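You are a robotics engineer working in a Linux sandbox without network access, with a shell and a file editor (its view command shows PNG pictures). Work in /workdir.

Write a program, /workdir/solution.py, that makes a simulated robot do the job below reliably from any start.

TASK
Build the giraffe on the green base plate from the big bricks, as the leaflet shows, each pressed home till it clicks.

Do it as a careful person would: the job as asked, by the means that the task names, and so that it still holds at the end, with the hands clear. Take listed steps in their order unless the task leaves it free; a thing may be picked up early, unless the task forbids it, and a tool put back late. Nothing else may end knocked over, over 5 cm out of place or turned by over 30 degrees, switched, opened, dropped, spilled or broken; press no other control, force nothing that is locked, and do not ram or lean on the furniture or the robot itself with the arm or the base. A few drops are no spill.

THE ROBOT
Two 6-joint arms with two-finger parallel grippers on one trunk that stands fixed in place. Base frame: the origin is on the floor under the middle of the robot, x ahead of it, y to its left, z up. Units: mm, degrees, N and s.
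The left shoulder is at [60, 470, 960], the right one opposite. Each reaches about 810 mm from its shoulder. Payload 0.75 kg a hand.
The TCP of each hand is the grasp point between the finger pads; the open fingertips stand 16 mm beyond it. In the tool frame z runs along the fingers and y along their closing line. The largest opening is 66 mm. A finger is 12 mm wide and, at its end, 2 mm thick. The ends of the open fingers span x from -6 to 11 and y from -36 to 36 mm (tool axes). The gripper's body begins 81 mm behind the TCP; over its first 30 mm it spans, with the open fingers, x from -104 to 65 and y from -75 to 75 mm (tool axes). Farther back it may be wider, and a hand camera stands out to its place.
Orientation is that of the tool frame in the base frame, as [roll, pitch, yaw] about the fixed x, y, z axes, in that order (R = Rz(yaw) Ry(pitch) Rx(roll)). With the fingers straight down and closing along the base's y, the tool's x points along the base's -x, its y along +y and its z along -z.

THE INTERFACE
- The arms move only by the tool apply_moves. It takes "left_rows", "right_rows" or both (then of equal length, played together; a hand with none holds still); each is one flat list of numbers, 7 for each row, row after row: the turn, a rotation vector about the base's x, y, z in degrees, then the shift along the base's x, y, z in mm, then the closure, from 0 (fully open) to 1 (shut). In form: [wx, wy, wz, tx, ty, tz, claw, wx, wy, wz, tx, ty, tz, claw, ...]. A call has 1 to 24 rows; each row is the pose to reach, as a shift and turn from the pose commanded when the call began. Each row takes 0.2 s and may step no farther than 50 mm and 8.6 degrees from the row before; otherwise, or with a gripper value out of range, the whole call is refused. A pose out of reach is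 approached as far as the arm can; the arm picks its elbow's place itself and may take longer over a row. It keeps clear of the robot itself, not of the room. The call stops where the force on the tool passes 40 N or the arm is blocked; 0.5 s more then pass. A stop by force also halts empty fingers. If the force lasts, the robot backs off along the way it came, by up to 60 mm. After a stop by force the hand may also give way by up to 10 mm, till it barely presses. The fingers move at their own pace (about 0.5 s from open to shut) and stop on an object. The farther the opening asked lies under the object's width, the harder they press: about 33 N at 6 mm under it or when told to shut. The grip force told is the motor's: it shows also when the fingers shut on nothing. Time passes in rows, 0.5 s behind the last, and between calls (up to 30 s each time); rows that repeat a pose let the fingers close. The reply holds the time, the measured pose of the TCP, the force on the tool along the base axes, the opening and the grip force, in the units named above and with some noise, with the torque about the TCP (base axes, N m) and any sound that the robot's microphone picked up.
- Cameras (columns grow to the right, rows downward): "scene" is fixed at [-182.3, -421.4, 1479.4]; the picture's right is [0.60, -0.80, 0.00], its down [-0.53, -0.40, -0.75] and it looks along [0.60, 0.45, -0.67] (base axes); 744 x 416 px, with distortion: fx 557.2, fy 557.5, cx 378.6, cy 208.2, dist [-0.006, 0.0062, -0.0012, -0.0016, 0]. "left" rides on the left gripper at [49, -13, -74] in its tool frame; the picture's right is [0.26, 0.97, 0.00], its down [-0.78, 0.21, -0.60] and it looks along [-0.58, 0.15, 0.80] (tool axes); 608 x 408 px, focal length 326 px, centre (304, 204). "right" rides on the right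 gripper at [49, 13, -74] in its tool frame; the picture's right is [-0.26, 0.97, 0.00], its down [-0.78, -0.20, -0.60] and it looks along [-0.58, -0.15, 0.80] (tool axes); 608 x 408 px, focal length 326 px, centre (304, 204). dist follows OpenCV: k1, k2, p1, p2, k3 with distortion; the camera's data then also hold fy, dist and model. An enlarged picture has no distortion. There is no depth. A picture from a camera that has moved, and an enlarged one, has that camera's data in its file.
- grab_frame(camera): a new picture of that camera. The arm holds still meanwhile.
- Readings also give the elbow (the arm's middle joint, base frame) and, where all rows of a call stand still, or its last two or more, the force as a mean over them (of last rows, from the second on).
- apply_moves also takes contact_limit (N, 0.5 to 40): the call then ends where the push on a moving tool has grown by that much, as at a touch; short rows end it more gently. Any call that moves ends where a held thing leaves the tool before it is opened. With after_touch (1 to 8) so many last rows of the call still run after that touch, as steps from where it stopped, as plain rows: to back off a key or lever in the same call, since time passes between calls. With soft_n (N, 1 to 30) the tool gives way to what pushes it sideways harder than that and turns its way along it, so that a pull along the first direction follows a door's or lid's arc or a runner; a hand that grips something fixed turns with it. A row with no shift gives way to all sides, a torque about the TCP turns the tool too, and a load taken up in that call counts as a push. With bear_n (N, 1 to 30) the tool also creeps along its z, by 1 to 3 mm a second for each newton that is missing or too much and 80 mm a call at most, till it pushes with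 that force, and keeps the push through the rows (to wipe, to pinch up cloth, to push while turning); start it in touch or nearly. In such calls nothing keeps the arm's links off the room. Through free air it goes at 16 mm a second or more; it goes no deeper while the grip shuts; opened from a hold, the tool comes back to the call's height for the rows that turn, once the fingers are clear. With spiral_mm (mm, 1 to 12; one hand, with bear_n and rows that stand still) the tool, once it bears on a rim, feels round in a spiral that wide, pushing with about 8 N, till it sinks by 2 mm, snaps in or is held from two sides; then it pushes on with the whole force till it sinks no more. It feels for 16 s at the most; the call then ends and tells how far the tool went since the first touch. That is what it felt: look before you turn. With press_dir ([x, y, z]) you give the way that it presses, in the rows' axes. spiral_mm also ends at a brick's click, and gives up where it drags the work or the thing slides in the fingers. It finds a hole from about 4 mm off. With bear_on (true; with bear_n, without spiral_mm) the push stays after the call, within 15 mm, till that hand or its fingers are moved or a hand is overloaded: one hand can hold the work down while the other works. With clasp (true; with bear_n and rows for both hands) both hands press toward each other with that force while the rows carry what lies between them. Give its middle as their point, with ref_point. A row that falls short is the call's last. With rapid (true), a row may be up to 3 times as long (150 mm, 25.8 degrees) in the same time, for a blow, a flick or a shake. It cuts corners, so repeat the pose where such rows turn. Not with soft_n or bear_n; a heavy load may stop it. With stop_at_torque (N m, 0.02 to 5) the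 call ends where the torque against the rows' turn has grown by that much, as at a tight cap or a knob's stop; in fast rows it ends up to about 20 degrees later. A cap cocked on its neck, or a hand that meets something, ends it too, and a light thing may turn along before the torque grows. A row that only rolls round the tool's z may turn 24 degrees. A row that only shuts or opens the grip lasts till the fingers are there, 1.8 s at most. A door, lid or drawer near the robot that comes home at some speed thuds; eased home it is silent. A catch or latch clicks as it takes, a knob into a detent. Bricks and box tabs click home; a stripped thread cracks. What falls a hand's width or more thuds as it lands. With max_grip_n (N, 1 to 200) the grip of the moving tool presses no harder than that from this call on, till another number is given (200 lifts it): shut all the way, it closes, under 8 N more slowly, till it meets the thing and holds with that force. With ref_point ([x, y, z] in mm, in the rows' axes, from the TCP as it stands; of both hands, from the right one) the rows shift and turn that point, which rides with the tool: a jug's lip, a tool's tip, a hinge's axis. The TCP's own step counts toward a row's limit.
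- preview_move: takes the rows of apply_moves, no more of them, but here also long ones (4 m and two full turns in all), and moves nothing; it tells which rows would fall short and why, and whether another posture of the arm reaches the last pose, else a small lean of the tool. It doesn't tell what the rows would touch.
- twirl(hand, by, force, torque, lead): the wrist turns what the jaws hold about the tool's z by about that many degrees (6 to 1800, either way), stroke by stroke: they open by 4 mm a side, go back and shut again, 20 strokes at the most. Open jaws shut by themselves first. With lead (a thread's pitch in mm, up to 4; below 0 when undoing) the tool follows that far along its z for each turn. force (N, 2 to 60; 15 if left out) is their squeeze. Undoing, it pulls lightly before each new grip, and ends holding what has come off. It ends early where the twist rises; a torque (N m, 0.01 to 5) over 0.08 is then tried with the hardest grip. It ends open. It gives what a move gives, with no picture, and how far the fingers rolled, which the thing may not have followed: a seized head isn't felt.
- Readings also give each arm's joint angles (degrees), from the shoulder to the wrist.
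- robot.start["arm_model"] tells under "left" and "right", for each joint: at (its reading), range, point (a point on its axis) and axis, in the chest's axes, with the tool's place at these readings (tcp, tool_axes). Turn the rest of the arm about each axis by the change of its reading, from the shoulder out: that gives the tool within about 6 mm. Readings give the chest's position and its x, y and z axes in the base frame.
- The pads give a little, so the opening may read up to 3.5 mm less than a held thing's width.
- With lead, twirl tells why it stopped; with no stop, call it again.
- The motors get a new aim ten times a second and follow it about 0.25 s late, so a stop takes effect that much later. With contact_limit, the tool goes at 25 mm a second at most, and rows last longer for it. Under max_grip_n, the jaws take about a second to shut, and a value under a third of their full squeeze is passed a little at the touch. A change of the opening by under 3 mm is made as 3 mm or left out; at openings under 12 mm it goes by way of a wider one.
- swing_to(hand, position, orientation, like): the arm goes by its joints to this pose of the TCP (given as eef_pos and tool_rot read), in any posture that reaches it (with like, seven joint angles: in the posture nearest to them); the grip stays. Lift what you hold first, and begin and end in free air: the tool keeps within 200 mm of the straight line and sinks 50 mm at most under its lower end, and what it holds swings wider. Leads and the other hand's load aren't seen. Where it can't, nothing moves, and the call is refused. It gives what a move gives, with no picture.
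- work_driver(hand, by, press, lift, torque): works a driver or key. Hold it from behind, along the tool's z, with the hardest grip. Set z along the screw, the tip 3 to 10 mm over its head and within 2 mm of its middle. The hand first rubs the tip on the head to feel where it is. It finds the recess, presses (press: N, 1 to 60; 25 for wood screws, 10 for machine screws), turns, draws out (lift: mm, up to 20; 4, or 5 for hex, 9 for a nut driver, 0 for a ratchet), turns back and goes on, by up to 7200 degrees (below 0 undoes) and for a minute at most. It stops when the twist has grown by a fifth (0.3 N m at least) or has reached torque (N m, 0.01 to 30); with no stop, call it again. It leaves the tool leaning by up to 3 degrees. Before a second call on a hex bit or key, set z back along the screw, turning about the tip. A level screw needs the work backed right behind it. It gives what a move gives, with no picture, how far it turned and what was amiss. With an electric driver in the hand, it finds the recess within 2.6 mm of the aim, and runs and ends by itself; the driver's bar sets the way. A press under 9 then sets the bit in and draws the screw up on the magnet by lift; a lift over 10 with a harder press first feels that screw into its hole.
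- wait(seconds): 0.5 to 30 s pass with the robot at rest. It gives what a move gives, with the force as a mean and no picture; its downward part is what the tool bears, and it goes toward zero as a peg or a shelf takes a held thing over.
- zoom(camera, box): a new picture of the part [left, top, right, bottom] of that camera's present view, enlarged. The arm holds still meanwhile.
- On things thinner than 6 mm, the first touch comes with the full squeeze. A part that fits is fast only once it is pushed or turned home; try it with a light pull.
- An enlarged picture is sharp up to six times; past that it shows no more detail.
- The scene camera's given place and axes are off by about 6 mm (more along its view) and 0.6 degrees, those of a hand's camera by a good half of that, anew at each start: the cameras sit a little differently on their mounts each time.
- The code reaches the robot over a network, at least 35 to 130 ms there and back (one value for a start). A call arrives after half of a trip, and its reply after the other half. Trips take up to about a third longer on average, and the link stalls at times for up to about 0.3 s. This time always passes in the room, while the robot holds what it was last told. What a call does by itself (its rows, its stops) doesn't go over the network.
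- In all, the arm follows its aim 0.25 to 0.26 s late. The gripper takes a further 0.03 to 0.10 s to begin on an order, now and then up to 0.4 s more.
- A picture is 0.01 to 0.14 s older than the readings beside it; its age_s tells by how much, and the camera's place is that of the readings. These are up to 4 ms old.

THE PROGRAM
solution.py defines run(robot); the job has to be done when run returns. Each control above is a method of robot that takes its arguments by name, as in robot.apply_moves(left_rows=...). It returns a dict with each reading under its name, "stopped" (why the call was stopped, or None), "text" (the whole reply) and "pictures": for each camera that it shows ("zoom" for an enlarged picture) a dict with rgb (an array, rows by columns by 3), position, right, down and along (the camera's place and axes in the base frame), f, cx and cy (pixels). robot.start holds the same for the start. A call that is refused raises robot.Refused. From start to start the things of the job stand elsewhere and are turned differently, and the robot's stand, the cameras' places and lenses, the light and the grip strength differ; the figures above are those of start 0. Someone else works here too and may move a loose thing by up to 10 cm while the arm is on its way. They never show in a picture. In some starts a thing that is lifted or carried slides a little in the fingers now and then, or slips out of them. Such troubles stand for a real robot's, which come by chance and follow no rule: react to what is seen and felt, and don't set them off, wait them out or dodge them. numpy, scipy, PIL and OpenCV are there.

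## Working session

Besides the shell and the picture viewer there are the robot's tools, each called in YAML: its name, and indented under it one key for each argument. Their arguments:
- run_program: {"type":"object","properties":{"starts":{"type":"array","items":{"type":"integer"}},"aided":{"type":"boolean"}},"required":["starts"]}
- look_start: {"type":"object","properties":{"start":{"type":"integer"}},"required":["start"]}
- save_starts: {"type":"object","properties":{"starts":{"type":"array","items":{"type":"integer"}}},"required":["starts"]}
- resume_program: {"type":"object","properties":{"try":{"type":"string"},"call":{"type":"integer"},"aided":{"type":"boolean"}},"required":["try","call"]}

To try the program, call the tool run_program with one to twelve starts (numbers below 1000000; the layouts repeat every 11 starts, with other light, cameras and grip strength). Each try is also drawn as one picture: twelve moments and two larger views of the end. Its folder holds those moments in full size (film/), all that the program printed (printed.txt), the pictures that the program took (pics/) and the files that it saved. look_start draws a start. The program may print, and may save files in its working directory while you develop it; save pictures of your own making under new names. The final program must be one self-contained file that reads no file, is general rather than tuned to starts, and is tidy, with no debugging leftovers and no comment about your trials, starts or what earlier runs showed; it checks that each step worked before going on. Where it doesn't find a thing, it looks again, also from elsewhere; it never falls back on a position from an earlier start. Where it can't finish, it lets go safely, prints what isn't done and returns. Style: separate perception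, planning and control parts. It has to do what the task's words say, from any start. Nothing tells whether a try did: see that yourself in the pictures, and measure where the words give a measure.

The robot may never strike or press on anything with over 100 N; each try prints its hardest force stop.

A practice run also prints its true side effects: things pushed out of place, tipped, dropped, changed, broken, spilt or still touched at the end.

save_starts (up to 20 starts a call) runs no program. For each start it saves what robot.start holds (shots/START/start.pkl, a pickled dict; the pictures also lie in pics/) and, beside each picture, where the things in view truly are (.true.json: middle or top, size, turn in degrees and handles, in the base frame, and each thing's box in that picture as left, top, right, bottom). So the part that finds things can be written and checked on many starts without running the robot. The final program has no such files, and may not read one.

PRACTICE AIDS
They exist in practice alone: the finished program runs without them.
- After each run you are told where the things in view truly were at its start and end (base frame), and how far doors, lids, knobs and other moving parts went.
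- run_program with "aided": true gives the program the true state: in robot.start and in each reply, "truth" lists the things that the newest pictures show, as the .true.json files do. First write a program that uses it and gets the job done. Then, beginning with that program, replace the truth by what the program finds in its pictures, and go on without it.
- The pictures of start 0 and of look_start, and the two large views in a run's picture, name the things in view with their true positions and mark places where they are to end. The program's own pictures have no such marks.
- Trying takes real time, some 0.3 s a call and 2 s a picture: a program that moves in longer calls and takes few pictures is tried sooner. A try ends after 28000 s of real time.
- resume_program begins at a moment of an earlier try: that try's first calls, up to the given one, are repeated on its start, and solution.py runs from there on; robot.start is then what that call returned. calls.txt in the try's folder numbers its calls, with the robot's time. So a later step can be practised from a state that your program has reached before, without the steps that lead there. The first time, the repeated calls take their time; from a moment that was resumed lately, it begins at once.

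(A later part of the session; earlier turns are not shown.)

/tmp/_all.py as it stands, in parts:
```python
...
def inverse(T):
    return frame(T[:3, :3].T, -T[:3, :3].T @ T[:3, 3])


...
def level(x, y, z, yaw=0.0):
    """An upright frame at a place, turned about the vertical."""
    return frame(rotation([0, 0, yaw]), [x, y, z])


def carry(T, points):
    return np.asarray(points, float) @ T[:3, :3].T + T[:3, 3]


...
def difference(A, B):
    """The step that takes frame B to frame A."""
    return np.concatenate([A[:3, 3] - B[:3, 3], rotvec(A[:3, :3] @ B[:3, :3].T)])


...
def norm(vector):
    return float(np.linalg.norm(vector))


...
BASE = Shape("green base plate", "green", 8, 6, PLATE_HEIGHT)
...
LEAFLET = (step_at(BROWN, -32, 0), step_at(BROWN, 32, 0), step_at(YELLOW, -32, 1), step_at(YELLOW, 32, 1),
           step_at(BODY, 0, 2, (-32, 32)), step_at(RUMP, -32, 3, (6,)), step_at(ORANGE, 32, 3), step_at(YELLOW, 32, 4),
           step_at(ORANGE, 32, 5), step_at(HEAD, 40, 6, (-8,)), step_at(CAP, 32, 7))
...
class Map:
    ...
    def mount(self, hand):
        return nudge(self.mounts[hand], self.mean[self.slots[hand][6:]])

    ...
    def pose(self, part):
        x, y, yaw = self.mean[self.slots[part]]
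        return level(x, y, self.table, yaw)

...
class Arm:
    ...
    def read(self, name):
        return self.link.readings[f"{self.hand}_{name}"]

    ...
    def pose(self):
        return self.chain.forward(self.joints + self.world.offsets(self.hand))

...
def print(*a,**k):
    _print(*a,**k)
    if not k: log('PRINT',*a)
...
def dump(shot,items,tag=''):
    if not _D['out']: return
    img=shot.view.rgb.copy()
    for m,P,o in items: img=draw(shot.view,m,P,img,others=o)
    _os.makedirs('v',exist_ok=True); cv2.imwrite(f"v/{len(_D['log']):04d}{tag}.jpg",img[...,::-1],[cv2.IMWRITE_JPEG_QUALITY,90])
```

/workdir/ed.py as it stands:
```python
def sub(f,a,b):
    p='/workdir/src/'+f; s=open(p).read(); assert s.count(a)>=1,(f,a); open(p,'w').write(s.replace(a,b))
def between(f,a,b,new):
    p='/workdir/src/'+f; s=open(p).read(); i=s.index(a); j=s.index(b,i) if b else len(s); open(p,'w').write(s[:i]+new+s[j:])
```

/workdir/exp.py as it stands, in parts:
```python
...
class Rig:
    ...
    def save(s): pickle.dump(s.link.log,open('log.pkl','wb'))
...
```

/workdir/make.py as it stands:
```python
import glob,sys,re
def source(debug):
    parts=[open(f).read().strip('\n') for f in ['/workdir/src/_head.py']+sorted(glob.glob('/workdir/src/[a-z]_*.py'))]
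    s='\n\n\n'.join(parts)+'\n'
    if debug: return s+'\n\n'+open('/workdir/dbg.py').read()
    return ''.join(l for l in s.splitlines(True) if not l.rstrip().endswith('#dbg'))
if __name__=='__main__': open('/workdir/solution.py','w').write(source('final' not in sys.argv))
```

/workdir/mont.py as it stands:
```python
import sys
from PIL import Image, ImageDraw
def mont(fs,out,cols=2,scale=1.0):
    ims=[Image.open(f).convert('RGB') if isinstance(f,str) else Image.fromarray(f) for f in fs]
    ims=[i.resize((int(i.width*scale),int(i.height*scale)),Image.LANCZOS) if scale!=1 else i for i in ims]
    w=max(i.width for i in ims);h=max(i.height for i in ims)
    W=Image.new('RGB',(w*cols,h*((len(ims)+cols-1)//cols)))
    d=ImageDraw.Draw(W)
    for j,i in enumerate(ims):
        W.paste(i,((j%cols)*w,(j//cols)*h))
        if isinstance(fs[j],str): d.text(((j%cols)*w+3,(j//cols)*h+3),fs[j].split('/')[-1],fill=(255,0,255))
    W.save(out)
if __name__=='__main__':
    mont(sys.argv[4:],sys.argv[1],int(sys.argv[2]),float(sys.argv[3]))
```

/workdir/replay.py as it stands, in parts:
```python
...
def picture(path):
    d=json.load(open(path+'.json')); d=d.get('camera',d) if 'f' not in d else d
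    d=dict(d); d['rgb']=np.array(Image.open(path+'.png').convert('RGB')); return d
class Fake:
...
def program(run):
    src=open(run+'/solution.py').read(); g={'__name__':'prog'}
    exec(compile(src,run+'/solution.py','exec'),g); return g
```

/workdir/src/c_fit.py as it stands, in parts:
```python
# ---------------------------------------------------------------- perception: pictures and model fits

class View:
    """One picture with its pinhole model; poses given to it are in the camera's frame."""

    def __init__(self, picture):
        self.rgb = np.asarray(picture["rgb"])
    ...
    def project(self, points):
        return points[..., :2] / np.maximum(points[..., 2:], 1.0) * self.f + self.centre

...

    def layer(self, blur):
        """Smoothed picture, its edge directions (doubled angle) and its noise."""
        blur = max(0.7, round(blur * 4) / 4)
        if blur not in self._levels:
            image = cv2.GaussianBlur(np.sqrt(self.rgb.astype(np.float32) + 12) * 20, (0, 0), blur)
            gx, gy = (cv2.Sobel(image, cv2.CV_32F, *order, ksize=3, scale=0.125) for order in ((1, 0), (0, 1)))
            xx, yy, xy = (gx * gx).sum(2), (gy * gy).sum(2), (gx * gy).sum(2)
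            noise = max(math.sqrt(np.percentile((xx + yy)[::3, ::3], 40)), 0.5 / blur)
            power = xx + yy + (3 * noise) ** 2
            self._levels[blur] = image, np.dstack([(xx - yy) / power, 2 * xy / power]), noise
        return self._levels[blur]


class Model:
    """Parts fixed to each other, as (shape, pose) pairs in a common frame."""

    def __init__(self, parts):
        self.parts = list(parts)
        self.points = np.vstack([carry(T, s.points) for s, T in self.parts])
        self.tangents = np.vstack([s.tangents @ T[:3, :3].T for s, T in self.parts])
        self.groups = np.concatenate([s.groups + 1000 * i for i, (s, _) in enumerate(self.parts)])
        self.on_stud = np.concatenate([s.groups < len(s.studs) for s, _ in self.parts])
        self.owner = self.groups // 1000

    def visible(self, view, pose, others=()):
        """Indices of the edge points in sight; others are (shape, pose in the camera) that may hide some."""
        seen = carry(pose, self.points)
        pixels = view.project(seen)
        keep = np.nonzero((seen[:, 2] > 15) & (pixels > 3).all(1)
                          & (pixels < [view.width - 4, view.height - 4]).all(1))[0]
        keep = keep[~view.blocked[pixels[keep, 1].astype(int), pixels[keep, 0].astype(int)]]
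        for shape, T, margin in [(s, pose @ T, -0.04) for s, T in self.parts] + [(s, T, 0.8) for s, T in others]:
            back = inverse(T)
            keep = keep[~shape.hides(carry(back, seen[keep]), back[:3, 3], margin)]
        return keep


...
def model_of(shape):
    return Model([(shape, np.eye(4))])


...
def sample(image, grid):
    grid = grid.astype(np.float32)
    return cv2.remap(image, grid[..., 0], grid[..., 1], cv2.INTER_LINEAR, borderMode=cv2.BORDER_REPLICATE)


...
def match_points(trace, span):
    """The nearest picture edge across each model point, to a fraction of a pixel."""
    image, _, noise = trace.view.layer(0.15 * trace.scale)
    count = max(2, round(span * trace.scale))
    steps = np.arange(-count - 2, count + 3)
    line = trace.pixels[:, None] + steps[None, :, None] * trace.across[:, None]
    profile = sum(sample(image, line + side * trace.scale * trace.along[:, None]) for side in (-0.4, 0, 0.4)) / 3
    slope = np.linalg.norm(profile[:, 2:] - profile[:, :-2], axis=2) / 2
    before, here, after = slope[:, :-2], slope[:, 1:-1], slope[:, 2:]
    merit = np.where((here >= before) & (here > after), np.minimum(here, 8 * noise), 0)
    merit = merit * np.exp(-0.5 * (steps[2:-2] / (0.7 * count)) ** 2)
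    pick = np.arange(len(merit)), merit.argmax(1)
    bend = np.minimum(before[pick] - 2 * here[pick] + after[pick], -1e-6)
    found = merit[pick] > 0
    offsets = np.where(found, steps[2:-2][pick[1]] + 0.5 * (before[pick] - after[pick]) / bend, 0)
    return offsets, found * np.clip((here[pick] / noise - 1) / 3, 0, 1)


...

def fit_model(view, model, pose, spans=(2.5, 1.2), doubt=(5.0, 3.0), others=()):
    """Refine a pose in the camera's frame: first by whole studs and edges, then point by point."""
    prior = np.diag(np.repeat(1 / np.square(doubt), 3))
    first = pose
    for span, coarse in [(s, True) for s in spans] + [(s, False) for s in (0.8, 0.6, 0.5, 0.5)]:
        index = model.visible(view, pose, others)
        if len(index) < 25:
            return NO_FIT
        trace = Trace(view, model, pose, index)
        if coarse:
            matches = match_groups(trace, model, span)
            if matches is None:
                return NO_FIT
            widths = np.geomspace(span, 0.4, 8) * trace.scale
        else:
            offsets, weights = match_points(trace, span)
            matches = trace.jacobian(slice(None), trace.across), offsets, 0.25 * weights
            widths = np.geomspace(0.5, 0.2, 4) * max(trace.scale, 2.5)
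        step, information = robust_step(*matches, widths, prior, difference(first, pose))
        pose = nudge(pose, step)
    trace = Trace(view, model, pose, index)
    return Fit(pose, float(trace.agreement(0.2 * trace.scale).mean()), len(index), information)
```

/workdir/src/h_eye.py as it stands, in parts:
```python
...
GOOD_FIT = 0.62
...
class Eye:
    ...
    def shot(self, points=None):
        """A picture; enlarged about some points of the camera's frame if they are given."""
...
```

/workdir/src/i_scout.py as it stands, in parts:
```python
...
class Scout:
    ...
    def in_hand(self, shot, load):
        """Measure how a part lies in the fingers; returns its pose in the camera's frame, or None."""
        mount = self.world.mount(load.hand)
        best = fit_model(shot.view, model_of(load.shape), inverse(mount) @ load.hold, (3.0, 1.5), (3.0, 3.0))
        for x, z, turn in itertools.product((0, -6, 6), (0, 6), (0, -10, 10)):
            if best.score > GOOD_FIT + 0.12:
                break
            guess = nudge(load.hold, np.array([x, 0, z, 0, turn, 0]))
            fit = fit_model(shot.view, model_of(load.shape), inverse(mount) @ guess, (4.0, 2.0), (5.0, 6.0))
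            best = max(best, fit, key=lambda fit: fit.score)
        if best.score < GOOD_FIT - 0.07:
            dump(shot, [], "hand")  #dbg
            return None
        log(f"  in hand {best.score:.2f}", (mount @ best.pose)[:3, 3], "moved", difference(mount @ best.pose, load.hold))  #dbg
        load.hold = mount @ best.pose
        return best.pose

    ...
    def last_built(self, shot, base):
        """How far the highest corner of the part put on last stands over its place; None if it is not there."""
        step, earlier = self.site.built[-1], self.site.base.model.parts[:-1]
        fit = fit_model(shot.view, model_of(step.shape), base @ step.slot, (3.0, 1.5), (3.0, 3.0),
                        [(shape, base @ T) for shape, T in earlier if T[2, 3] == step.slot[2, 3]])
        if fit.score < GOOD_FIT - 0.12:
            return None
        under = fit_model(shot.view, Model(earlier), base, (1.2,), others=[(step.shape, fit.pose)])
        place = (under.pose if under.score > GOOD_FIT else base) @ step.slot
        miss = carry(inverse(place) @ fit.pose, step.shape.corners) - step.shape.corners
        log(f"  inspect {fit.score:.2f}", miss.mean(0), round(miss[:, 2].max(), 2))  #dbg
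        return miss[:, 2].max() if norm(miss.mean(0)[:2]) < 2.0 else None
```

View /tmp/m.png

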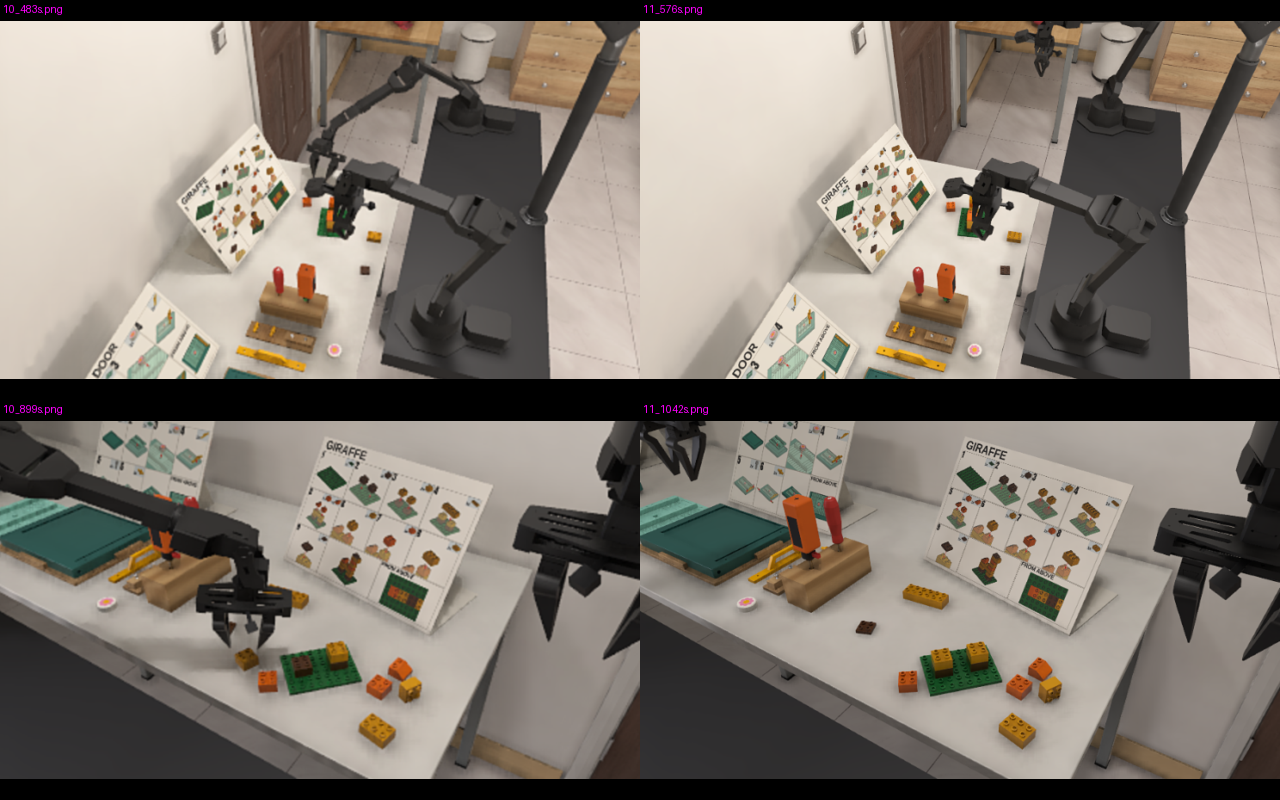

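```bash
cd /workdir && grep -l "left the tool\|slipped" runs/*/out.txt; grep -h "BUILT" runs/019_*/out.txt runs/020_*/out.txt | sed 's/^\[[0-9]*\] //' | sort | uniq -c; cat > t21.py <<'E'
import sys,os,pickle,numpy as np,replay
from mont import mont
os.makedirs('/tmp/rp',exist_ok=True)
data=[]
for run in sys.argv[1:]:
    run='/workdir/'+run; g=replay.program(run); R=replay.Fake(run,int(os.environ.get('STOP',700))); os.chdir('/tmp/rp')
    S=g['Scout']; old=S.last_built; oldb=S.base_behind
    def f(self,shot,base,old=old,g=g,R=R):
        r=old(self,shot,base)
        data.append(dict(kind='inspect',run=run,n=R.n,pic=R.bynum[R.n],blocked=np.packbits(shot.view.blocked),base=base,count=len(self.site.built),rise=r,camera=shot.camera))
        return r
    def fb(self,shot,others=(),oldb=oldb,g=g,R=R):
        pre=g['inverse'](shot.camera)@self.world.pose(self.site.base); cam=shot.camera
        r=oldb(self,shot,others)
        if others: data.append(dict(kind='sight',run=run,n=R.n,pic=R.bynum[R.n],blocked=np.packbits(shot.view.blocked),base=r,pre=pre,count=len(self.site.built),held=others[0][1],camera=cam,mount=self.world.mount(shot.hand)))
        return r
    S.last_built=f; S.base_behind=fb
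    try: g['run'](R)
    except replay.Done: pass
pickle.dump(data,open('/tmp/ins_%s.pkl'%os.path.basename(run),'wb'))
E
nproc; for k in 22 23 24 25 26 28 29 31 32; do echo runs/020_start$k; done | OMP_NUM_THREADS=1 xargs -P 4 -n 1 python t21.py >/dev/null; ls -la /tmp/ins_*
```

```text
runs/020_start27/out.txt
     28 BUILT brown 2x2 brick 1
      7 BUILT brown 2x2 plate 1
     16 BUILT orange 2x2 brick 1
      9 BUILT orange sloped brick 1
     30 BUILT yellow 2x2 brick 1
      6 BUILT yellow 2x3 brick 1
      1 BUILT yellow 2x3 brick 3
     10 BUILT yellow 2x6 brick 1
2
-rw-r--r-- 1 agent agent 1367332 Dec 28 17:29 /tmp/ins_020_start22.pkl
-rw-r--r-- 1 agent agent 1367316 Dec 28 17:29 /tmp/ins_020_start23.pkl
-rw-r--r-- 1 agent agent 1047638 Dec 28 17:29 /tmp/ins_020_start24.pkl
-rw-r--r-- 1 agent agent 1783706 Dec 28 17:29 /tmp/ins_020_start25.pkl
-rw-r--r-- 1 agent agent 1017564 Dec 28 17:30 /tmp/ins_020_start26.pkl
-rw-r--r-- 1 agent agent 2038140 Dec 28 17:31 /tmp/ins_020_start28.pkl
-rw-r--r-- 1 agent agent 1080570 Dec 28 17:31 /tmp/ins_020_start29.pkl
-rw-r--r-- 1 agent agent 1847543 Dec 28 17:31 /tmp/ins_020_start31.pkl
-rw-r--r-- 1 agent agent 2039077 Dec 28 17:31 /tmp/ins_020_start32.pkl
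```

```bash
cd /workdir && cat load.py; python - <<'E'
from ed import *
sub('c_fit.py','''def fit_model(view, model, pose, spans=(2.5, 1.2), doubt=(5.0, 3.0), others=()):
    """Refine a pose in the camera's frame: first by whole studs and edges, then point by point."""
    prior = np.diag(np.repeat(1 / np.square(doubt), 3))
''','''def fit_model(view, model, pose, spans=(2.5, 1.2), doubt=(5.0, 5.0, 3.0, 3.0), others=()):
    """Refine a pose in the camera's frame: first by whole studs and edges, then point by point.
    The doubts are those of the first guess: sideways, in height, in tilt and in turn."""
    axes = np.kron(np.eye(2), pose[:3, :3])
    prior = axes @ np.diag(np.repeat(1 / np.square(doubt), (2, 1, 2, 1))) @ axes.T
''')
sub('i_scout.py','(3.0, 1.5), (3.0, 3.0))','(3.0, 1.5), (3.0, 3.0, 3.0, 3.0))')
sub('i_scout.py','(4.0, 2.0), (5.0, 6.0))','(4.0, 2.0), (5.0, 5.0, 6.0, 6.0))')
sub('i_scout.py','(3.0, 1.5), (3.0, 3.0),\n','(3.0, 1.5), (3.0, 3.0, 3.0, 3.0),\n')
E
cat > t22.py <<'E'
import glob,pickle,numpy as np,replay,make
exec(make.source(True))
for f in sorted(glob.glob('/tmp/ins_*.pkl')):
    for d in pickle.load(open(f,'rb')):
        if d['kind']!='inspect': continue
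        v=View(replay.picture(d['pic'])); v.blocked=np.unpackbits(d['blocked']).reshape(v.blocked.shape).astype(bool)
        step=LEAFLET[d['count']-1]; earlier=[(BASE,np.eye(4))]+[(s.shape,s.slot) for s in LEAFLET[:d['count']-1]]
        base=d['base']; oth=[(s,base@T) for s,T in earlier if T[2,3]==step.slot[2,3]]
        under=fit_model(v,Model(earlier),base,(1.2,),others=[(step.shape,base@step.slot)])
        place=(under.pose if under.score>GOOD_FIT else base)@step.slot
        out=[]
        for z,doubt in ((0,(3,3,3,3)),(0,(0.04,3,3,0.1)),(3.5,(0.04,3,3,0.1)),(4,(3,3,3,3))):
            fit=fit_model(v,model_of(step.shape),place@level(0,0,z),(3.,1.5),doubt,oth)
            m=carry(inverse(place)@fit.pose,step.shape.corners)-step.shape.corners
            out.append('%.2f %5.1f %5.1f %4.1f %4.1f'%(fit.score,*m.mean(0),m[:,2].max()))
        print(f[-6:-4],d['n'],'%2d'%d['count'],'%4.1f'%(d['rise'] or -9),' | '.join(out))
E
python t22.py > /tmp/o.txt; awk '$4>1.5 || $3==6 || $3>=10' /tmp/o.txt; python - <<'E'
import numpy as np
L=[l.replace('|','').split() for l in open('/tmp/o.txt')]
A=np.array(L,float); A=A[A[:,3]<2.8]
print(len(A),A[:,[8,13]].mean(0),A[:,[8,13]].std(0),A[:,[8,13]].max(0))
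E
```

```text
import make
_src=make.source(True); open('/tmp/_all.py','w').write(_src)
exec(compile(_src,'/tmp/_all.py','exec'))
22 151  2  2.0 0.77  -0.5  -0.4  1.6  2.0 | 0.75  -0.1  -0.2  1.0  1.4 | 0.75  -0.1  -0.2  1.0  1.4 | 0.77  -0.5  -0.5  1.6  2.1
22 231  4  2.6 0.84  -0.4  -0.6  2.4  2.6 | 0.84  -0.2  -0.2  1.6  2.2 | 0.84  -0.2  -0.2  1.6  2.2 | 0.84  -0.4  -0.6  2.4  2.6
22 306  6  2.6 0.79  -0.9   0.2  2.2  2.6 | 0.79  -0.2  -0.0  0.7  1.0 | 0.79  -0.2  -0.0  0.8  1.2 | 0.79  -0.9   0.2  2.3  2.8
22 468 10  0.1 0.88   0.1  -0.2 -0.2  0.1 | 0.88   0.1  -0.1 -0.2  0.2 | 0.88   0.1  -0.1 -0.2  0.2 | 0.88   0.1  -0.2 -0.2  0.1
22 479 10 -0.4 0.89   0.0  -0.2 -0.5 -0.3 | 0.89  -0.0  -0.1 -0.4 -0.2 | 0.89  -0.0  -0.1 -0.4 -0.2 | 0.89   0.0  -0.2 -0.5 -0.3
22 505 11  0.0 0.80   0.1  -0.1 -0.3  0.0 | 0.80  -0.0  -0.0 -0.0  0.2 | 0.80  -0.0  -0.0 -0.0  0.2 | 0.80   0.1  -0.1 -0.2  0.1
23 269  5  1.6 0.89  -0.3  -0.0  0.9  1.6 | 0.89  -0.0  -0.1  0.3  0.4 | 0.89  -0.0  -0.1  0.3  0.4 | 0.89  -0.4  -0.0  0.9  1.7
23 324  6 -0.2 0.84  -0.1  -0.1 -0.4 -0.2 | 0.84  -0.0  -0.1 -0.3 -0.1 | 0.84  -0.0  -0.1 -0.3 -0.1 | 0.84  -0.1  -0.1 -0.3 -0.1
23 495 10 -0.1 0.86   0.0  -0.2 -0.3 -0.1 | 0.86   0.0  -0.2 -0.3  0.0 | 0.86   0.0  -0.2 -0.3  0.0 | 0.86   0.0  -0.2 -0.3 -0.1
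23 519 11 -0.0 0.86   0.3  -0.1 -0.3 -0.0 | 0.85   0.0  -0.1  0.2  0.4 | 0.85   0.0  -0.1  0.2  0.4 | 0.86   0.2  -0.1 -0.3  0.0
24 320  6  1.2 0.77  -0.0   0.0  0.9  1.2 | 0.77  -0.1  -0.0  1.1  1.4 | 0.77  -0.1  -0.1  1.2  1.4 | 0.77  -0.1  -0.0  1.0  1.4
24 433  9  4.1 0.83  -1.2  -0.3  3.8  4.1 | 0.79  -0.4  -0.1  2.6  3.4 | 0.79  -0.4  -0.1  2.7  3.4 | 0.83  -1.3  -0.3  3.9  4.2
24 447  9  4.5 0.83  -1.3  -0.4  4.3  4.5 | 0.80  -0.4  -0.1  3.2  4.1 | 0.80  -0.5  -0.1  3.2  4.1 | 0.83  -1.3  -0.4  4.3  4.6
24 461  9  4.3 0.84  -1.1  -0.2  4.0  4.3 | 0.82  -0.4  -0.1  3.0  3.8 | 0.82  -0.4  -0.1  3.0  3.9 | 0.84  -1.2  -0.3  4.0  4.3
24 475  9  4.3 0.85  -1.2  -0.2  4.1  4.4 | 0.82  -0.4  -0.1  3.1  3.9 | 0.82  -0.4  -0.1  3.1  3.9 | 0.85  -1.2  -0.2  4.1  4.4
24 489  9  4.4 0.85  -1.1  -0.2  4.1  4.4 | 0.82  -0.4  -0.0  3.1  3.9 | 0.82  -0.4  -0.1  3.1  3.9 | 0.85  -1.2  -0.2  4.1  4.4
25 356  6  2.2 0.74  -0.3   0.3  1.6  2.2 | 0.72  -0.3   0.1  1.3  1.9 | 0.71  -0.3   0.1  1.4  2.0 | 0.74  -0.4   0.3  1.8  2.5
26 159  3  2.2 0.81  -0.6  -0.4  1.9  2.2 | 0.80  -0.3  -0.1  1.2  1.8 | 0.80  -0.3  -0.1  1.2  1.8 | 0.81  -0.7  -0.4  2.0  2.3
26 248  5  1.6 0.87  -0.7  -0.2  0.7  1.6 | 0.86  -0.1  -0.1 -0.5  0.2 | 0.86  -0.1  -0.1 -0.5  0.2 | 0.87  -0.8  -0.2  0.8  1.7
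26 293  6  1.7 0.77   0.1   0.4  0.5  1.1 | 0.75  -0.1   0.1  1.1  1.4 | 0.75  -0.1   0.1  1.2  1.4 | 0.75  -0.2   0.1  1.2  1.5
28 283  6  0.1 0.88  -0.2  -0.2 -0.3 -0.0 | 0.88  -0.1   0.0  0.2  0.3 | 0.88  -0.1   0.0  0.2  0.3 | 0.88  -0.2  -0.2 -0.2  0.0
28 549 10 -0.5 0.87   0.1  -0.1 -0.6 -0.5 | 0.87   0.1  -0.1 -0.5 -0.2 | 0.87   0.1  -0.1 -0.5 -0.2 | 0.87   0.1  -0.1 -0.6 -0.5
28 601 11 -0.1 0.85   0.2  -0.0 -0.5 -0.1 | 0.84  -0.0  -0.0  0.0  0.3 | 0.84  -0.0  -0.0  0.1  0.3 | 0.85   0.2  -0.0 -0.4 -0.1
29 186  2  1.8 0.65  -0.1   0.3  1.3  1.8 | 0.65  -0.0   0.2  1.1  1.4 | 0.65  -0.0   0.2  1.1  1.4 | 0.65  -0.1   0.3  1.4  1.9
29 218  3  2.5 0.76  -0.2   0.6  2.3  2.5 | 0.76  -0.0   0.2  1.4  1.8 | 0.76  -0.0   0.2  1.5  1.9 | 0.76  -0.2   0.7  2.3  2.6
29 261  4  2.3 0.80  -0.0   0.6  2.2  2.3 | 0.80  -0.0   0.2  1.4  1.7 | 0.80  -0.0   0.2  1.5  1.8 | 0.80  -0.0   0.6  2.3  2.4
29 358  6  4.3 0.75  -0.9  -0.5  3.2  4.3 | 0.76  -0.6  -0.2  2.4  3.8 | 0.76  -0.6  -0.2  2.5  3.9 | 0.75  -0.9  -0.5  3.3  4.4
29 372  6  4.5 0.75  -0.9  -0.3  3.3  4.5 | 0.75  -0.7  -0.1  2.8  4.3 | 0.75  -0.7  -0.1  2.9  4.3 | 0.75  -1.0  -0.3  3.4  4.6
29 386  6  4.5 0.77  -0.9  -0.3  3.3  4.5 | 0.77  -0.6  -0.2  2.9  4.4 | 0.77  -0.7  -0.2  2.9  4.4 | 0.77  -0.9  -0.3  3.5  4.7
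29 400  6  4.5 0.79  -0.9  -0.4  3.5  4.5 | 0.79  -0.6  -0.2  3.0  4.5 | 0.79  -0.6  -0.2  3.1  4.6 | 0.78  -1.0  -0.4  3.6  4.6
29 414  6  4.4 0.78  -0.8  -0.3  3.3  4.4 | 0.78  -0.6  -0.2  2.9  4.3 | 0.78  -0.6  -0.2  3.0  4.4 | 0.78  -0.9  -0.3  3.4  4.5
31 338  6  1.9 0.83  -0.4  -0.1  1.0  1.9 | 0.83  -0.4  -0.1  1.1  2.0 | 0.83  -0.4  -0.1  1.2  2.0 | 0.83  -0.4  -0.1  1.1  2.0
32 317  6  1.3 0.75  -0.2  -0.1  1.0  1.3 | 0.75  -0.1  -0.1  0.8  1.1 | 0.75  -0.1  -0.1  0.8  1.2 | 0.74  -0.3  -0.1  1.1  1.4
85 [0.65882353 0.53882353] [0.81764283 0.62630459] [2.6 2.2]
```

```bash
cd /workdir && cat > t23.py <<'E'
import glob,pickle,numpy as np,replay,make,sys
from mont import mont
exec(make.source(True))
ims=[]
for k,n in ((29,358),(22,231),(29,218)):
    d=[d for d in pickle.load(open(f'/tmp/ins_020_start{k}.pkl','rb')) if d['n']==n][0]
    v=View(replay.picture(d['pic'])); v.blocked=np.unpackbits(d['blocked']).reshape(v.blocked.shape).astype(bool)
    step=LEAFLET[d['count']-1]; base=d['base']; m=model_of(step.shape)
    fit=fit_model(v,m,base@step.slot,(3.,1.5),(3,3,3,3))
    c=v.project(carry(fit.pose,[0,0,10])).astype(int); S=5; r=52
    crop=cv2.resize(v.rgb[c[1]-r:c[1]+r,c[0]-r:c[0]+r],None,fx=S,fy=S,interpolation=cv2.INTER_CUBIC)
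    crop=(255*(crop/255.)**0.7).astype(np.uint8)
    ims.append(crop.copy())
    for P,col in ((fit.pose,(255,0,255)),(base@step.slot,(0,255,255))):
        im=crop.copy()
        for u in (v.project(carry(P,m.points[m.visible(v,P)]))-c+r+0.5)*S-0.5: cv2.circle(im,tuple(np.round(u).astype(int).tolist()),1,col,-1)
        ims.append(im)
mont(ims,'/tmp/m.png',3)
E
python t23.py
```

```text
(no output)
```

View /tmp/m.png

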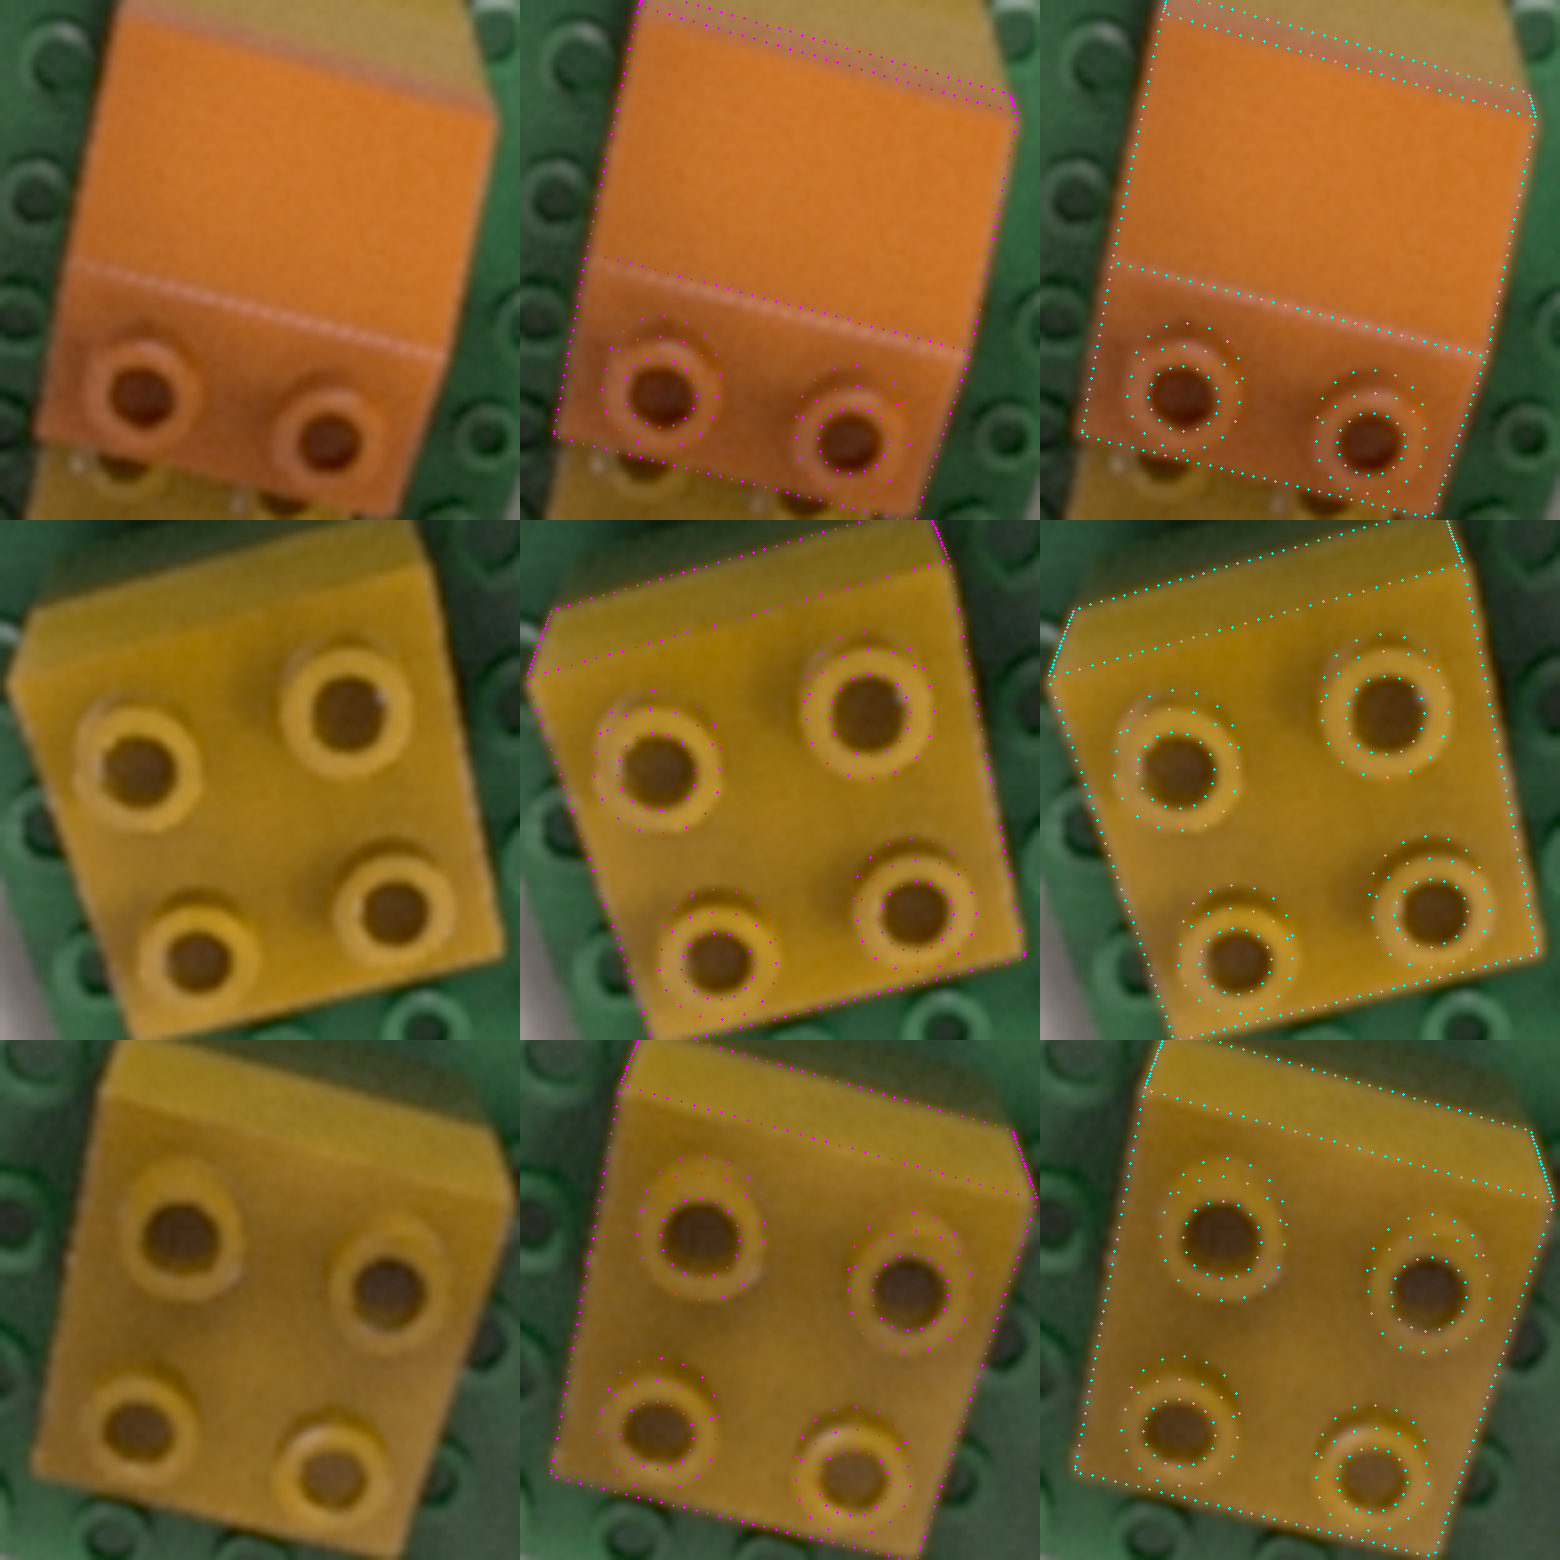

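```bash
cd /workdir && cat > t24.py <<'E'
import glob,pickle,numpy as np,replay,make,sys
exec(make.source(True))
G=float(sys.argv[1])
def match_points(trace, span):
    v=trace.view
    image, _, noise = v.layer(0.15 * trace.scale)
    blur=max(0.7, round(0.15*trace.scale * 4) / 4)
    if not hasattr(v,'lin'): v.lin={}
    if blur not in v.lin: v.lin[blur]=cv2.GaussianBlur((v.rgb.astype(np.float32)+12)**G,(0,0),blur)
    count = max(2, round(span * trace.scale))
    steps = np.arange(-count - 2, count + 3)
    line = trace.pixels[:, None] + steps[None, :, None] * trace.across[:, None]
    profile = sum(sample(v.lin[blur], line + side * trace.scale * trace.along[:, None]) for side in (-0.4, 0, 0.4)) / 3
    mean=profile.mean(1,keepdims=True)
    profile=profile*10/G*mean**(0.5/G-1)
    slope = np.linalg.norm(profile[:, 2:] - profile[:, :-2], axis=2) / 2
    before, here, after = slope[:, :-2], slope[:, 1:-1], slope[:, 2:]
    merit = np.where((here >= before) & (here > after), np.minimum(here, 8 * noise), 0)
    merit = merit * np.exp(-0.5 * (steps[2:-2] / (0.7 * count)) ** 2)
    pick = np.arange(len(merit)), merit.argmax(1)
    bend = np.minimum(before[pick] - 2 * here[pick] + after[pick], -1e-6)
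    found = merit[pick] > 0
    offsets = np.where(found, steps[2:-2][pick[1]] + 0.5 * (before[pick] - after[pick]) / bend, 0)
    return offsets, found * np.clip((here[pick] / noise - 1) / 3, 0, 1)
rows=[]
for f in sorted(glob.glob('/tmp/ins_*.pkl')):
    D=pickle.load(open(f,'rb'))
    for d in D:
        if d['kind']!='inspect' or (f[-6:-4]=='24' and d['count']==9): continue
        v=View(replay.picture(d['pic'])); v.blocked=np.unpackbits(d['blocked']).reshape(v.blocked.shape).astype(bool)
        step=LEAFLET[d['count']-1]; earlier=[(BASE,np.eye(4))]+[(s.shape,s.slot) for s in LEAFLET[:d['count']-1]]
        base=d['base']; oth=[(s,base@T) for s,T in earlier if T[2,3]==step.slot[2,3]]
        under=fit_model(v,Model(earlier),base,(1.2,),others=[(step.shape,base@step.slot)])
        place=(under.pose if under.score>GOOD_FIT else base)@step.slot
        fit=fit_model(v,model_of(step.shape),place,(3.,1.5),(3,3,3,3),oth)
        m=carry(inverse(place)@fit.pose,step.shape.corners)-step.shape.corners
        rows.append([int(f[-6:-4]),d['count'],*m.mean(0),m[:,2].max()])
A=np.array(rows)
print('G',G,'mean',A[:,2:].mean(0),'std',A[:,2:].std(0),'max',A[:,5].max(),'min',A[:,4].min())
print('  by run',np.array([A[A[:,0]==k,4].mean() for k in np.unique(A[:,0])]),'\n  by step',np.array([A[A[:,1]==k,4].mean() for k in np.unique(A[:,1])]))
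E
for g in 0.5 1 1.5 2.2; do echo $g; done | OMP_NUM_THREADS=1 xargs -P 2 -n 1 python t24.py
```

```text
G 0.5 mean [-0.1   0.    0.57  0.87] std [0.31 0.24 0.99 1.18] max 4.55052423142499 min -1.3426857138201784
  by run [0.46 0.11 0.33 0.46 0.25 0.35 2.21 0.46 0.35] 
  by step [ 0.73  0.66  1.12  1.02  0.51  1.78 -0.02 -0.4  -0.43 -0.43 -0.36]
G 1.0 mean [-0.07  0.    0.41  0.68] std [0.24 0.19 0.76 0.92] max 3.5448309399839877 min -1.250466146163836
  by run [0.31 0.08 0.2  0.39 0.17 0.25 1.6  0.36 0.26] 
  by step [ 0.62  0.49  0.84  0.75  0.37  1.33 -0.06 -0.35 -0.41 -0.34 -0.33]
G 2.2 mean [-0.   -0.01  0.13  0.37] std [0.13 0.12 0.37 0.46] max 1.9585948001250189 min -0.8196524386491215
  by run [ 0.06 -0.   -0.04  0.25  0.02  0.11  0.46  0.2   0.11] 
  by step [ 0.35  0.15  0.38  0.29  0.09  0.53 -0.09 -0.22 -0.34 -0.23 -0.24]
G 1.5 mean [-0.04 -0.01  0.28  0.53] std [0.18 0.15 0.56 0.68] max 2.740238763712976 min -1.1847928715085985
  by run [0.19 0.05 0.1  0.32 0.11 0.18 1.04 0.28 0.18] 
  by step [ 0.5   0.33  0.62  0.53  0.24  0.95 -0.08 -0.28 -0.39 -0.27 -0.29]
```

```bash
cd /workdir && for g in 2.6 3.0 3.5 4.2; do echo $g; done | OMP_NUM_THREADS=1 xargs -P 2 -n 1 python t24.py
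```

```text
G 3.0 mean [ 0.03 -0.02  0.    0.25] std [0.12 0.12 0.29 0.36] max 1.9118501533436656 min -0.652037723136921
  by run [-0.03 -0.08 -0.17  0.2  -0.06  0.04 -0.01  0.13  0.04] 
  by step [ 0.21 -0.01  0.18  0.08 -0.05  0.2  -0.13 -0.19 -0.3  -0.21 -0.21]
G 2.6 mean [ 0.02 -0.01  0.07  0.31] std [0.12 0.12 0.31 0.39] max 1.9338973485344466 min -0.7046103716319223
  by run [ 0.01 -0.03 -0.11  0.22 -0.02  0.08  0.21  0.16  0.08] 
  by step [ 0.28  0.07  0.27  0.18  0.02  0.36 -0.11 -0.2  -0.31 -0.21 -0.23]
G 4.2 mean [ 0.07 -0.03 -0.14  0.12] std [0.15 0.15 0.33 0.36] max 2.0065475983124994 min -0.8507714982959595
  by run [-0.15 -0.16 -0.34  0.17 -0.18 -0.06 -0.54  0.07 -0.04] 
  by step [ 0.05 -0.2  -0.02 -0.16 -0.21 -0.09 -0.21 -0.17 -0.28 -0.21 -0.18]
G 3.5 mean [ 0.05 -0.02 -0.06  0.19] std [0.13 0.13 0.29 0.34] max 1.9153417490774045 min -0.6231718718297845
  by run [-0.08 -0.11 -0.24  0.18 -0.11 -0.   -0.25  0.1   0.01] 
  by step [ 0.14 -0.1   0.09 -0.03 -0.12  0.06 -0.16 -0.17 -0.29 -0.21 -0.19]
```

```bash
cd /workdir && python - <<'E'
from ed import *
sub('c_fit.py','''# ---------------------------------------------------------------- perception: pictures and model fits

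''','''# ---------------------------------------------------------------- perception: pictures and model fits

GAMMA = 2.8


''')
between('c_fit.py','    def layer(self, blur):','class Model:','''    def layer(self, blur):
        """Smoothed picture in linear light, the edge directions (doubled angle) and the noise of the values' roots."""
        blur = max(0.7, round(blur * 4) / 4)
        if blur not in self._levels:
            values = self.rgb.astype(np.float32) + 12
            light, roots = (cv2.GaussianBlur(values ** power, (0, 0), blur) for power in (GAMMA, 0.5))
            gx, gy = (cv2.Sobel(roots, cv2.CV_32F, *order, ksize=3, scale=0.125) for order in ((1, 0), (0, 1)))
            xx, yy, xy = (gx * gx).sum(2), (gy * gy).sum(2), (gx * gy).sum(2)
            noise = max(math.sqrt(np.percentile((xx + yy)[::3, ::3], 40)), 0.025 / blur)
            power = xx + yy + (3 * noise) ** 2
            self._levels[blur] = light, np.dstack([(xx - yy) / power, 2 * xy / power]), noise
        return self._levels[blur]


''')
sub('c_fit.py','''    """The nearest picture edge across each model point, to a fraction of a pixel."""
    image, _, noise =''','''    """The nearest picture edge across each model point; only in linear light does blur leave an edge in its place."""
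    light, _, noise =''')
sub('c_fit.py','''    profile = sum(sample(image, line + side * trace.scale * trace.along[:, None]) for side in (-0.4, 0, 0.4)) / 3
''','''    profile = sum(sample(light, line + side * trace.scale * trace.along[:, None]) for side in (-0.4, 0, 0.4)) / 3
    profile *= 0.5 / GAMMA * profile.mean(1, keepdims=True) ** (0.5 / GAMMA - 1)
''')
E
cat > t25.py <<'E'
import glob,pickle,numpy as np,replay,make,sys,re
exec(make.source(True))
def offs(d,prior=None):
    v=View(replay.picture(d['pic'])); v.blocked=np.unpackbits(d['blocked']).reshape(v.blocked.shape).astype(bool)
    step=LEAFLET[d['count']]; M=Model([(BASE,np.eye(4))]+[(s.shape,s.slot) for s in LEAFLET[:d['count']]])
    held=fit_model(v,model_of(step.shape),d['held'],(1.5,),(3,3,3,3)).pose
    def off(base,held):
        o=difference(inverse(base@step.slot)@held,np.eye(4)); return o[:3]
    b=fit_model(v,M,d['base'],(1.2,),others=[(step.shape,held)])
    J=np.c_[np.eye(3),-np.radians(np.cross(np.eye(3),b.pose[:3,:3]@step.slot[:3,3]))]
    J=np.c_[np.eye(3),np.radians(np.cross(np.eye(3),b.pose[:3,:3]@step.slot[:3,3])).T]
    C=b.pose[:3,:3].T@J@np.linalg.inv(b.information)@J.T@b.pose[:3,:3]
    return off(d['base'],d['held']),off(b.pose,held),np.sqrt(np.diag(C)),difference(inverse(b.pose)@d['pre'],np.eye(4))[3:5]
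rows=[]
for f in sorted(glob.glob('/tmp/ins_*.pkl')):
    D=[d for d in pickle.load(open(f,'rb')) if d['kind']=='sight' and d['base'] is not None]
    caught={int(m) for m in re.findall(r'\[(\d+)\]   CAUGHT',open(D[0]['run']+'/out.txt').read())}
    for d in D:
        a,b,s,t=offs(d)
        rows.append([int(f[-6:-4]),d['n'],d['count'],d['n'] in caught,*a,*b,*s,*t])
A=np.array(rows); np.save('/tmp/A.npy',A)
C=A[A[:,3]==1]; print('caught old',C[:,4:7].mean(0),C[:,4:7].std(0),'new',C[:,7:10].mean(0),C[:,7:10].std(0))
print(np.sort(C[:,9]))
N=A[(A[:,3]==0)&(A[:,6]<10)&(A[:,2]!=9)]; print('not caught old',N[:,6].mean(),N[:,6].std(),'new',N[:,9].mean(),N[:,9].std())
print(np.c_[np.hypot(N[:,7],N[:,8]),N[:,9]][np.argsort(np.hypot(N[:,7],N[:,8]))].T)
for k in range(11): print(k,np.median(A[A[:,2]==k,10:13],0),np.median(np.abs(A[A[:,2]==k,13:15]),0))
print(A[(A[:,2]==9)&np.isin(A[:,0],(31,32))][[*range(8),*range(-26,-14)]][:,[0,1,*range(4,15)]])
E
python t25.py
```

```text
caught old [-0.   -0.04  3.04] [0.16 0.16 0.54] new [ 0.07 -0.06  2.81] [0.15 0.18 0.62]
[0.06 0.23 0.84 0.93 1.36 1.53 2.36 2.46 2.51 2.53 2.55 2.57 2.57 2.63 2.67 2.68 2.69 2.69 2.7  2.72 2.74 2.74 2.75 2.76 2.77 2.77 2.78 2.78 2.81 2.85 2.86 2.86 2.86 2.87 2.88 2.89 2.89 2.89 2.9
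 2.93 2.95 2.97 2.99 2.99 3.   3.01 3.02 3.03 3.04 3.04 3.05 3.05 3.06 3.07 3.07 3.07 3.07 3.08 3.08 3.09 3.12 3.14 3.16 3.17 3.18 3.18 3.2  3.21 3.23 3.24 3.24 3.26 3.27 3.28 3.28 3.28 3.28 3.29
 3.29 3.33 3.33 3.37 3.58]
not caught old 4.122718361193272 0.38654500926592306 new 3.8249237413437114 0.4160156754445275
[[0.04 0.12 0.14 0.14 0.15 0.17 0.17 0.18 0.19 0.2  0.21 0.21 0.22 0.24 0.29 0.3  0.3  0.3  0.31 0.33 0.33 0.35 0.36 0.39 0.4  0.41 0.41 0.42 0.42 0.44 0.54 0.59 0.61 0.68 0.7  0.72 0.72 0.73 0.78
  0.81 0.91 0.93 0.94 0.98 1.01 1.02 1.05 1.09 1.11 1.14 1.15 1.21 1.25 1.31 1.35 1.38 1.4  1.45 1.54 1.62 1.62 1.63 1.66 1.71 1.98 2.08 2.29 2.3  2.4  2.59 2.68 2.97 3.05 3.6  3.83 4.63]
 [3.49 3.57 3.45 4.33 3.22 3.55 3.77 3.53 3.28 3.41 3.69 3.12 3.6  2.94 3.39 3.73 3.58 3.2  3.55 3.65 3.54 3.4  3.17 3.49 3.26 3.49 4.31 3.15 4.24 2.89 3.78 4.35 4.51 4.41 4.44 3.69 4.5  3.78 3.96
  3.86 4.26 4.32 4.07 4.05 4.09 3.89 3.96 4.07 4.12 3.86 4.37 4.13 3.76 3.99 4.23 4.38 4.45 3.98 4.19 4.14 3.85 4.4  3.67 4.17 4.   3.76 4.05 4.39 4.2  3.73 3.97 3.82 3.75 3.75 3.86 2.74]]
0 [0.03 0.03 0.08] [0.07 0.08]
1 [0.03 0.04 0.08] [0.1  0.04]
2 [0.04 0.05 0.11] [0.1  0.05]
3 [0.04 0.04 0.07] [0.08 0.07]
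4 [0.18 0.2  0.12] [0.17 0.26]
5 [0.05 0.04 0.09] [0.05 0.06]
6 [0.05 0.04 0.11] [0.05 0.05]
7 [0.05 0.04 0.09] [0.07 0.07]
8 [0.05 0.05 0.12] [0.17 0.04]
9 [0.4  0.2  0.28] [0.37 0.17]
10 [0.05 0.05 0.14] [0.14 0.07]
[[ 31.   489.     0.87  -1.9   28.94   0.36  -1.76  27.57   0.14   0.19   0.26   0.42   0.18]
 [ 31.   502.     1.12  -0.89   5.21   0.3   -1.87   4.     0.22   0.15   0.26   0.84   0.02]
 [ 31.   515.     1.17  -0.93   5.42   0.75  -2.21   4.76   0.34   0.12   0.26   0.97   0.11]
 [ 31.   522.     1.1   -0.93   5.16  -0.21  -1.04   4.01   0.41   0.37   0.26   0.3   -0.37]
 [ 31.   532.     0.58  -2.28   5.44  -0.32  -0.96   4.07   0.41   0.39   0.26   0.23  -0.49]
 [ 31.   546.     0.84  -3.1    5.48   0.69  -3.14   4.82   0.23   0.12   0.26   1.08   0.01]
 [ 31.   555.     1.09  -1.31   5.47  -0.56  -1.4    3.91   0.38   0.15   0.25  -0.25  -0.52]
 [ 31.   569.     0.58  -2.64   6.59  -0.52  -2.47   4.68   0.18   0.07   0.24  -0.82  -0.11]
 [ 32.   494.    -0.28  -0.62   4.51   0.19   0.1    4.57   0.39   0.48   0.3    0.05   0.01]
 [ 32.   503.     1.05  -0.22   4.74   1.61   1.07   4.98   0.41   0.63   0.31  -0.34   0.1 ]
 [ 32.   514.     0.66  -0.89   4.53   1.1   -0.04   4.54   0.38   0.49   0.31  -0.18   0.17]
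 [ 32.   528.     0.62  -0.69   4.55   1.     0.13   4.55   0.4    0.59   0.31   0.03   0.04]
 [ 32.   530.     0.74  -0.47   4.62   1.12   0.41   4.68   0.41   0.58   0.31  -0.17   0.09]
 [ 32.   542.     0.38  -1.64   5.1    0.9   -0.57   5.22   0.42   0.72   0.32  -0.47   0.05]
 [ 32.   556.    -0.51  -1.19   3.9   -0.03  -0.28   3.9    0.39   0.5    0.3   -0.33   0.21]
 [ 32.   566.     0.18  -1.33   4.68   0.66  -0.43   4.7    0.4    0.55   0.31  -0.4    0.2 ]
 [ 32.   572.     0.05  -0.02   4.86   0.56   0.82   4.8    0.43   0.72   0.33  -0.36   0.06]
 [ 32.   574.     0.19   0.12   4.89   0.67   1.03   4.87   0.43   0.73   0.34  -0.43   0.09]
 [ 32.   588.     0.42  -0.44   4.51   0.88   0.66   4.65   0.41   0.57   0.31  -0.37   0.26]
 [ 32.   590.     0.39  -0.33   4.61   0.85   0.62   4.7    0.41   0.57   0.31  -0.42   0.18]]
```

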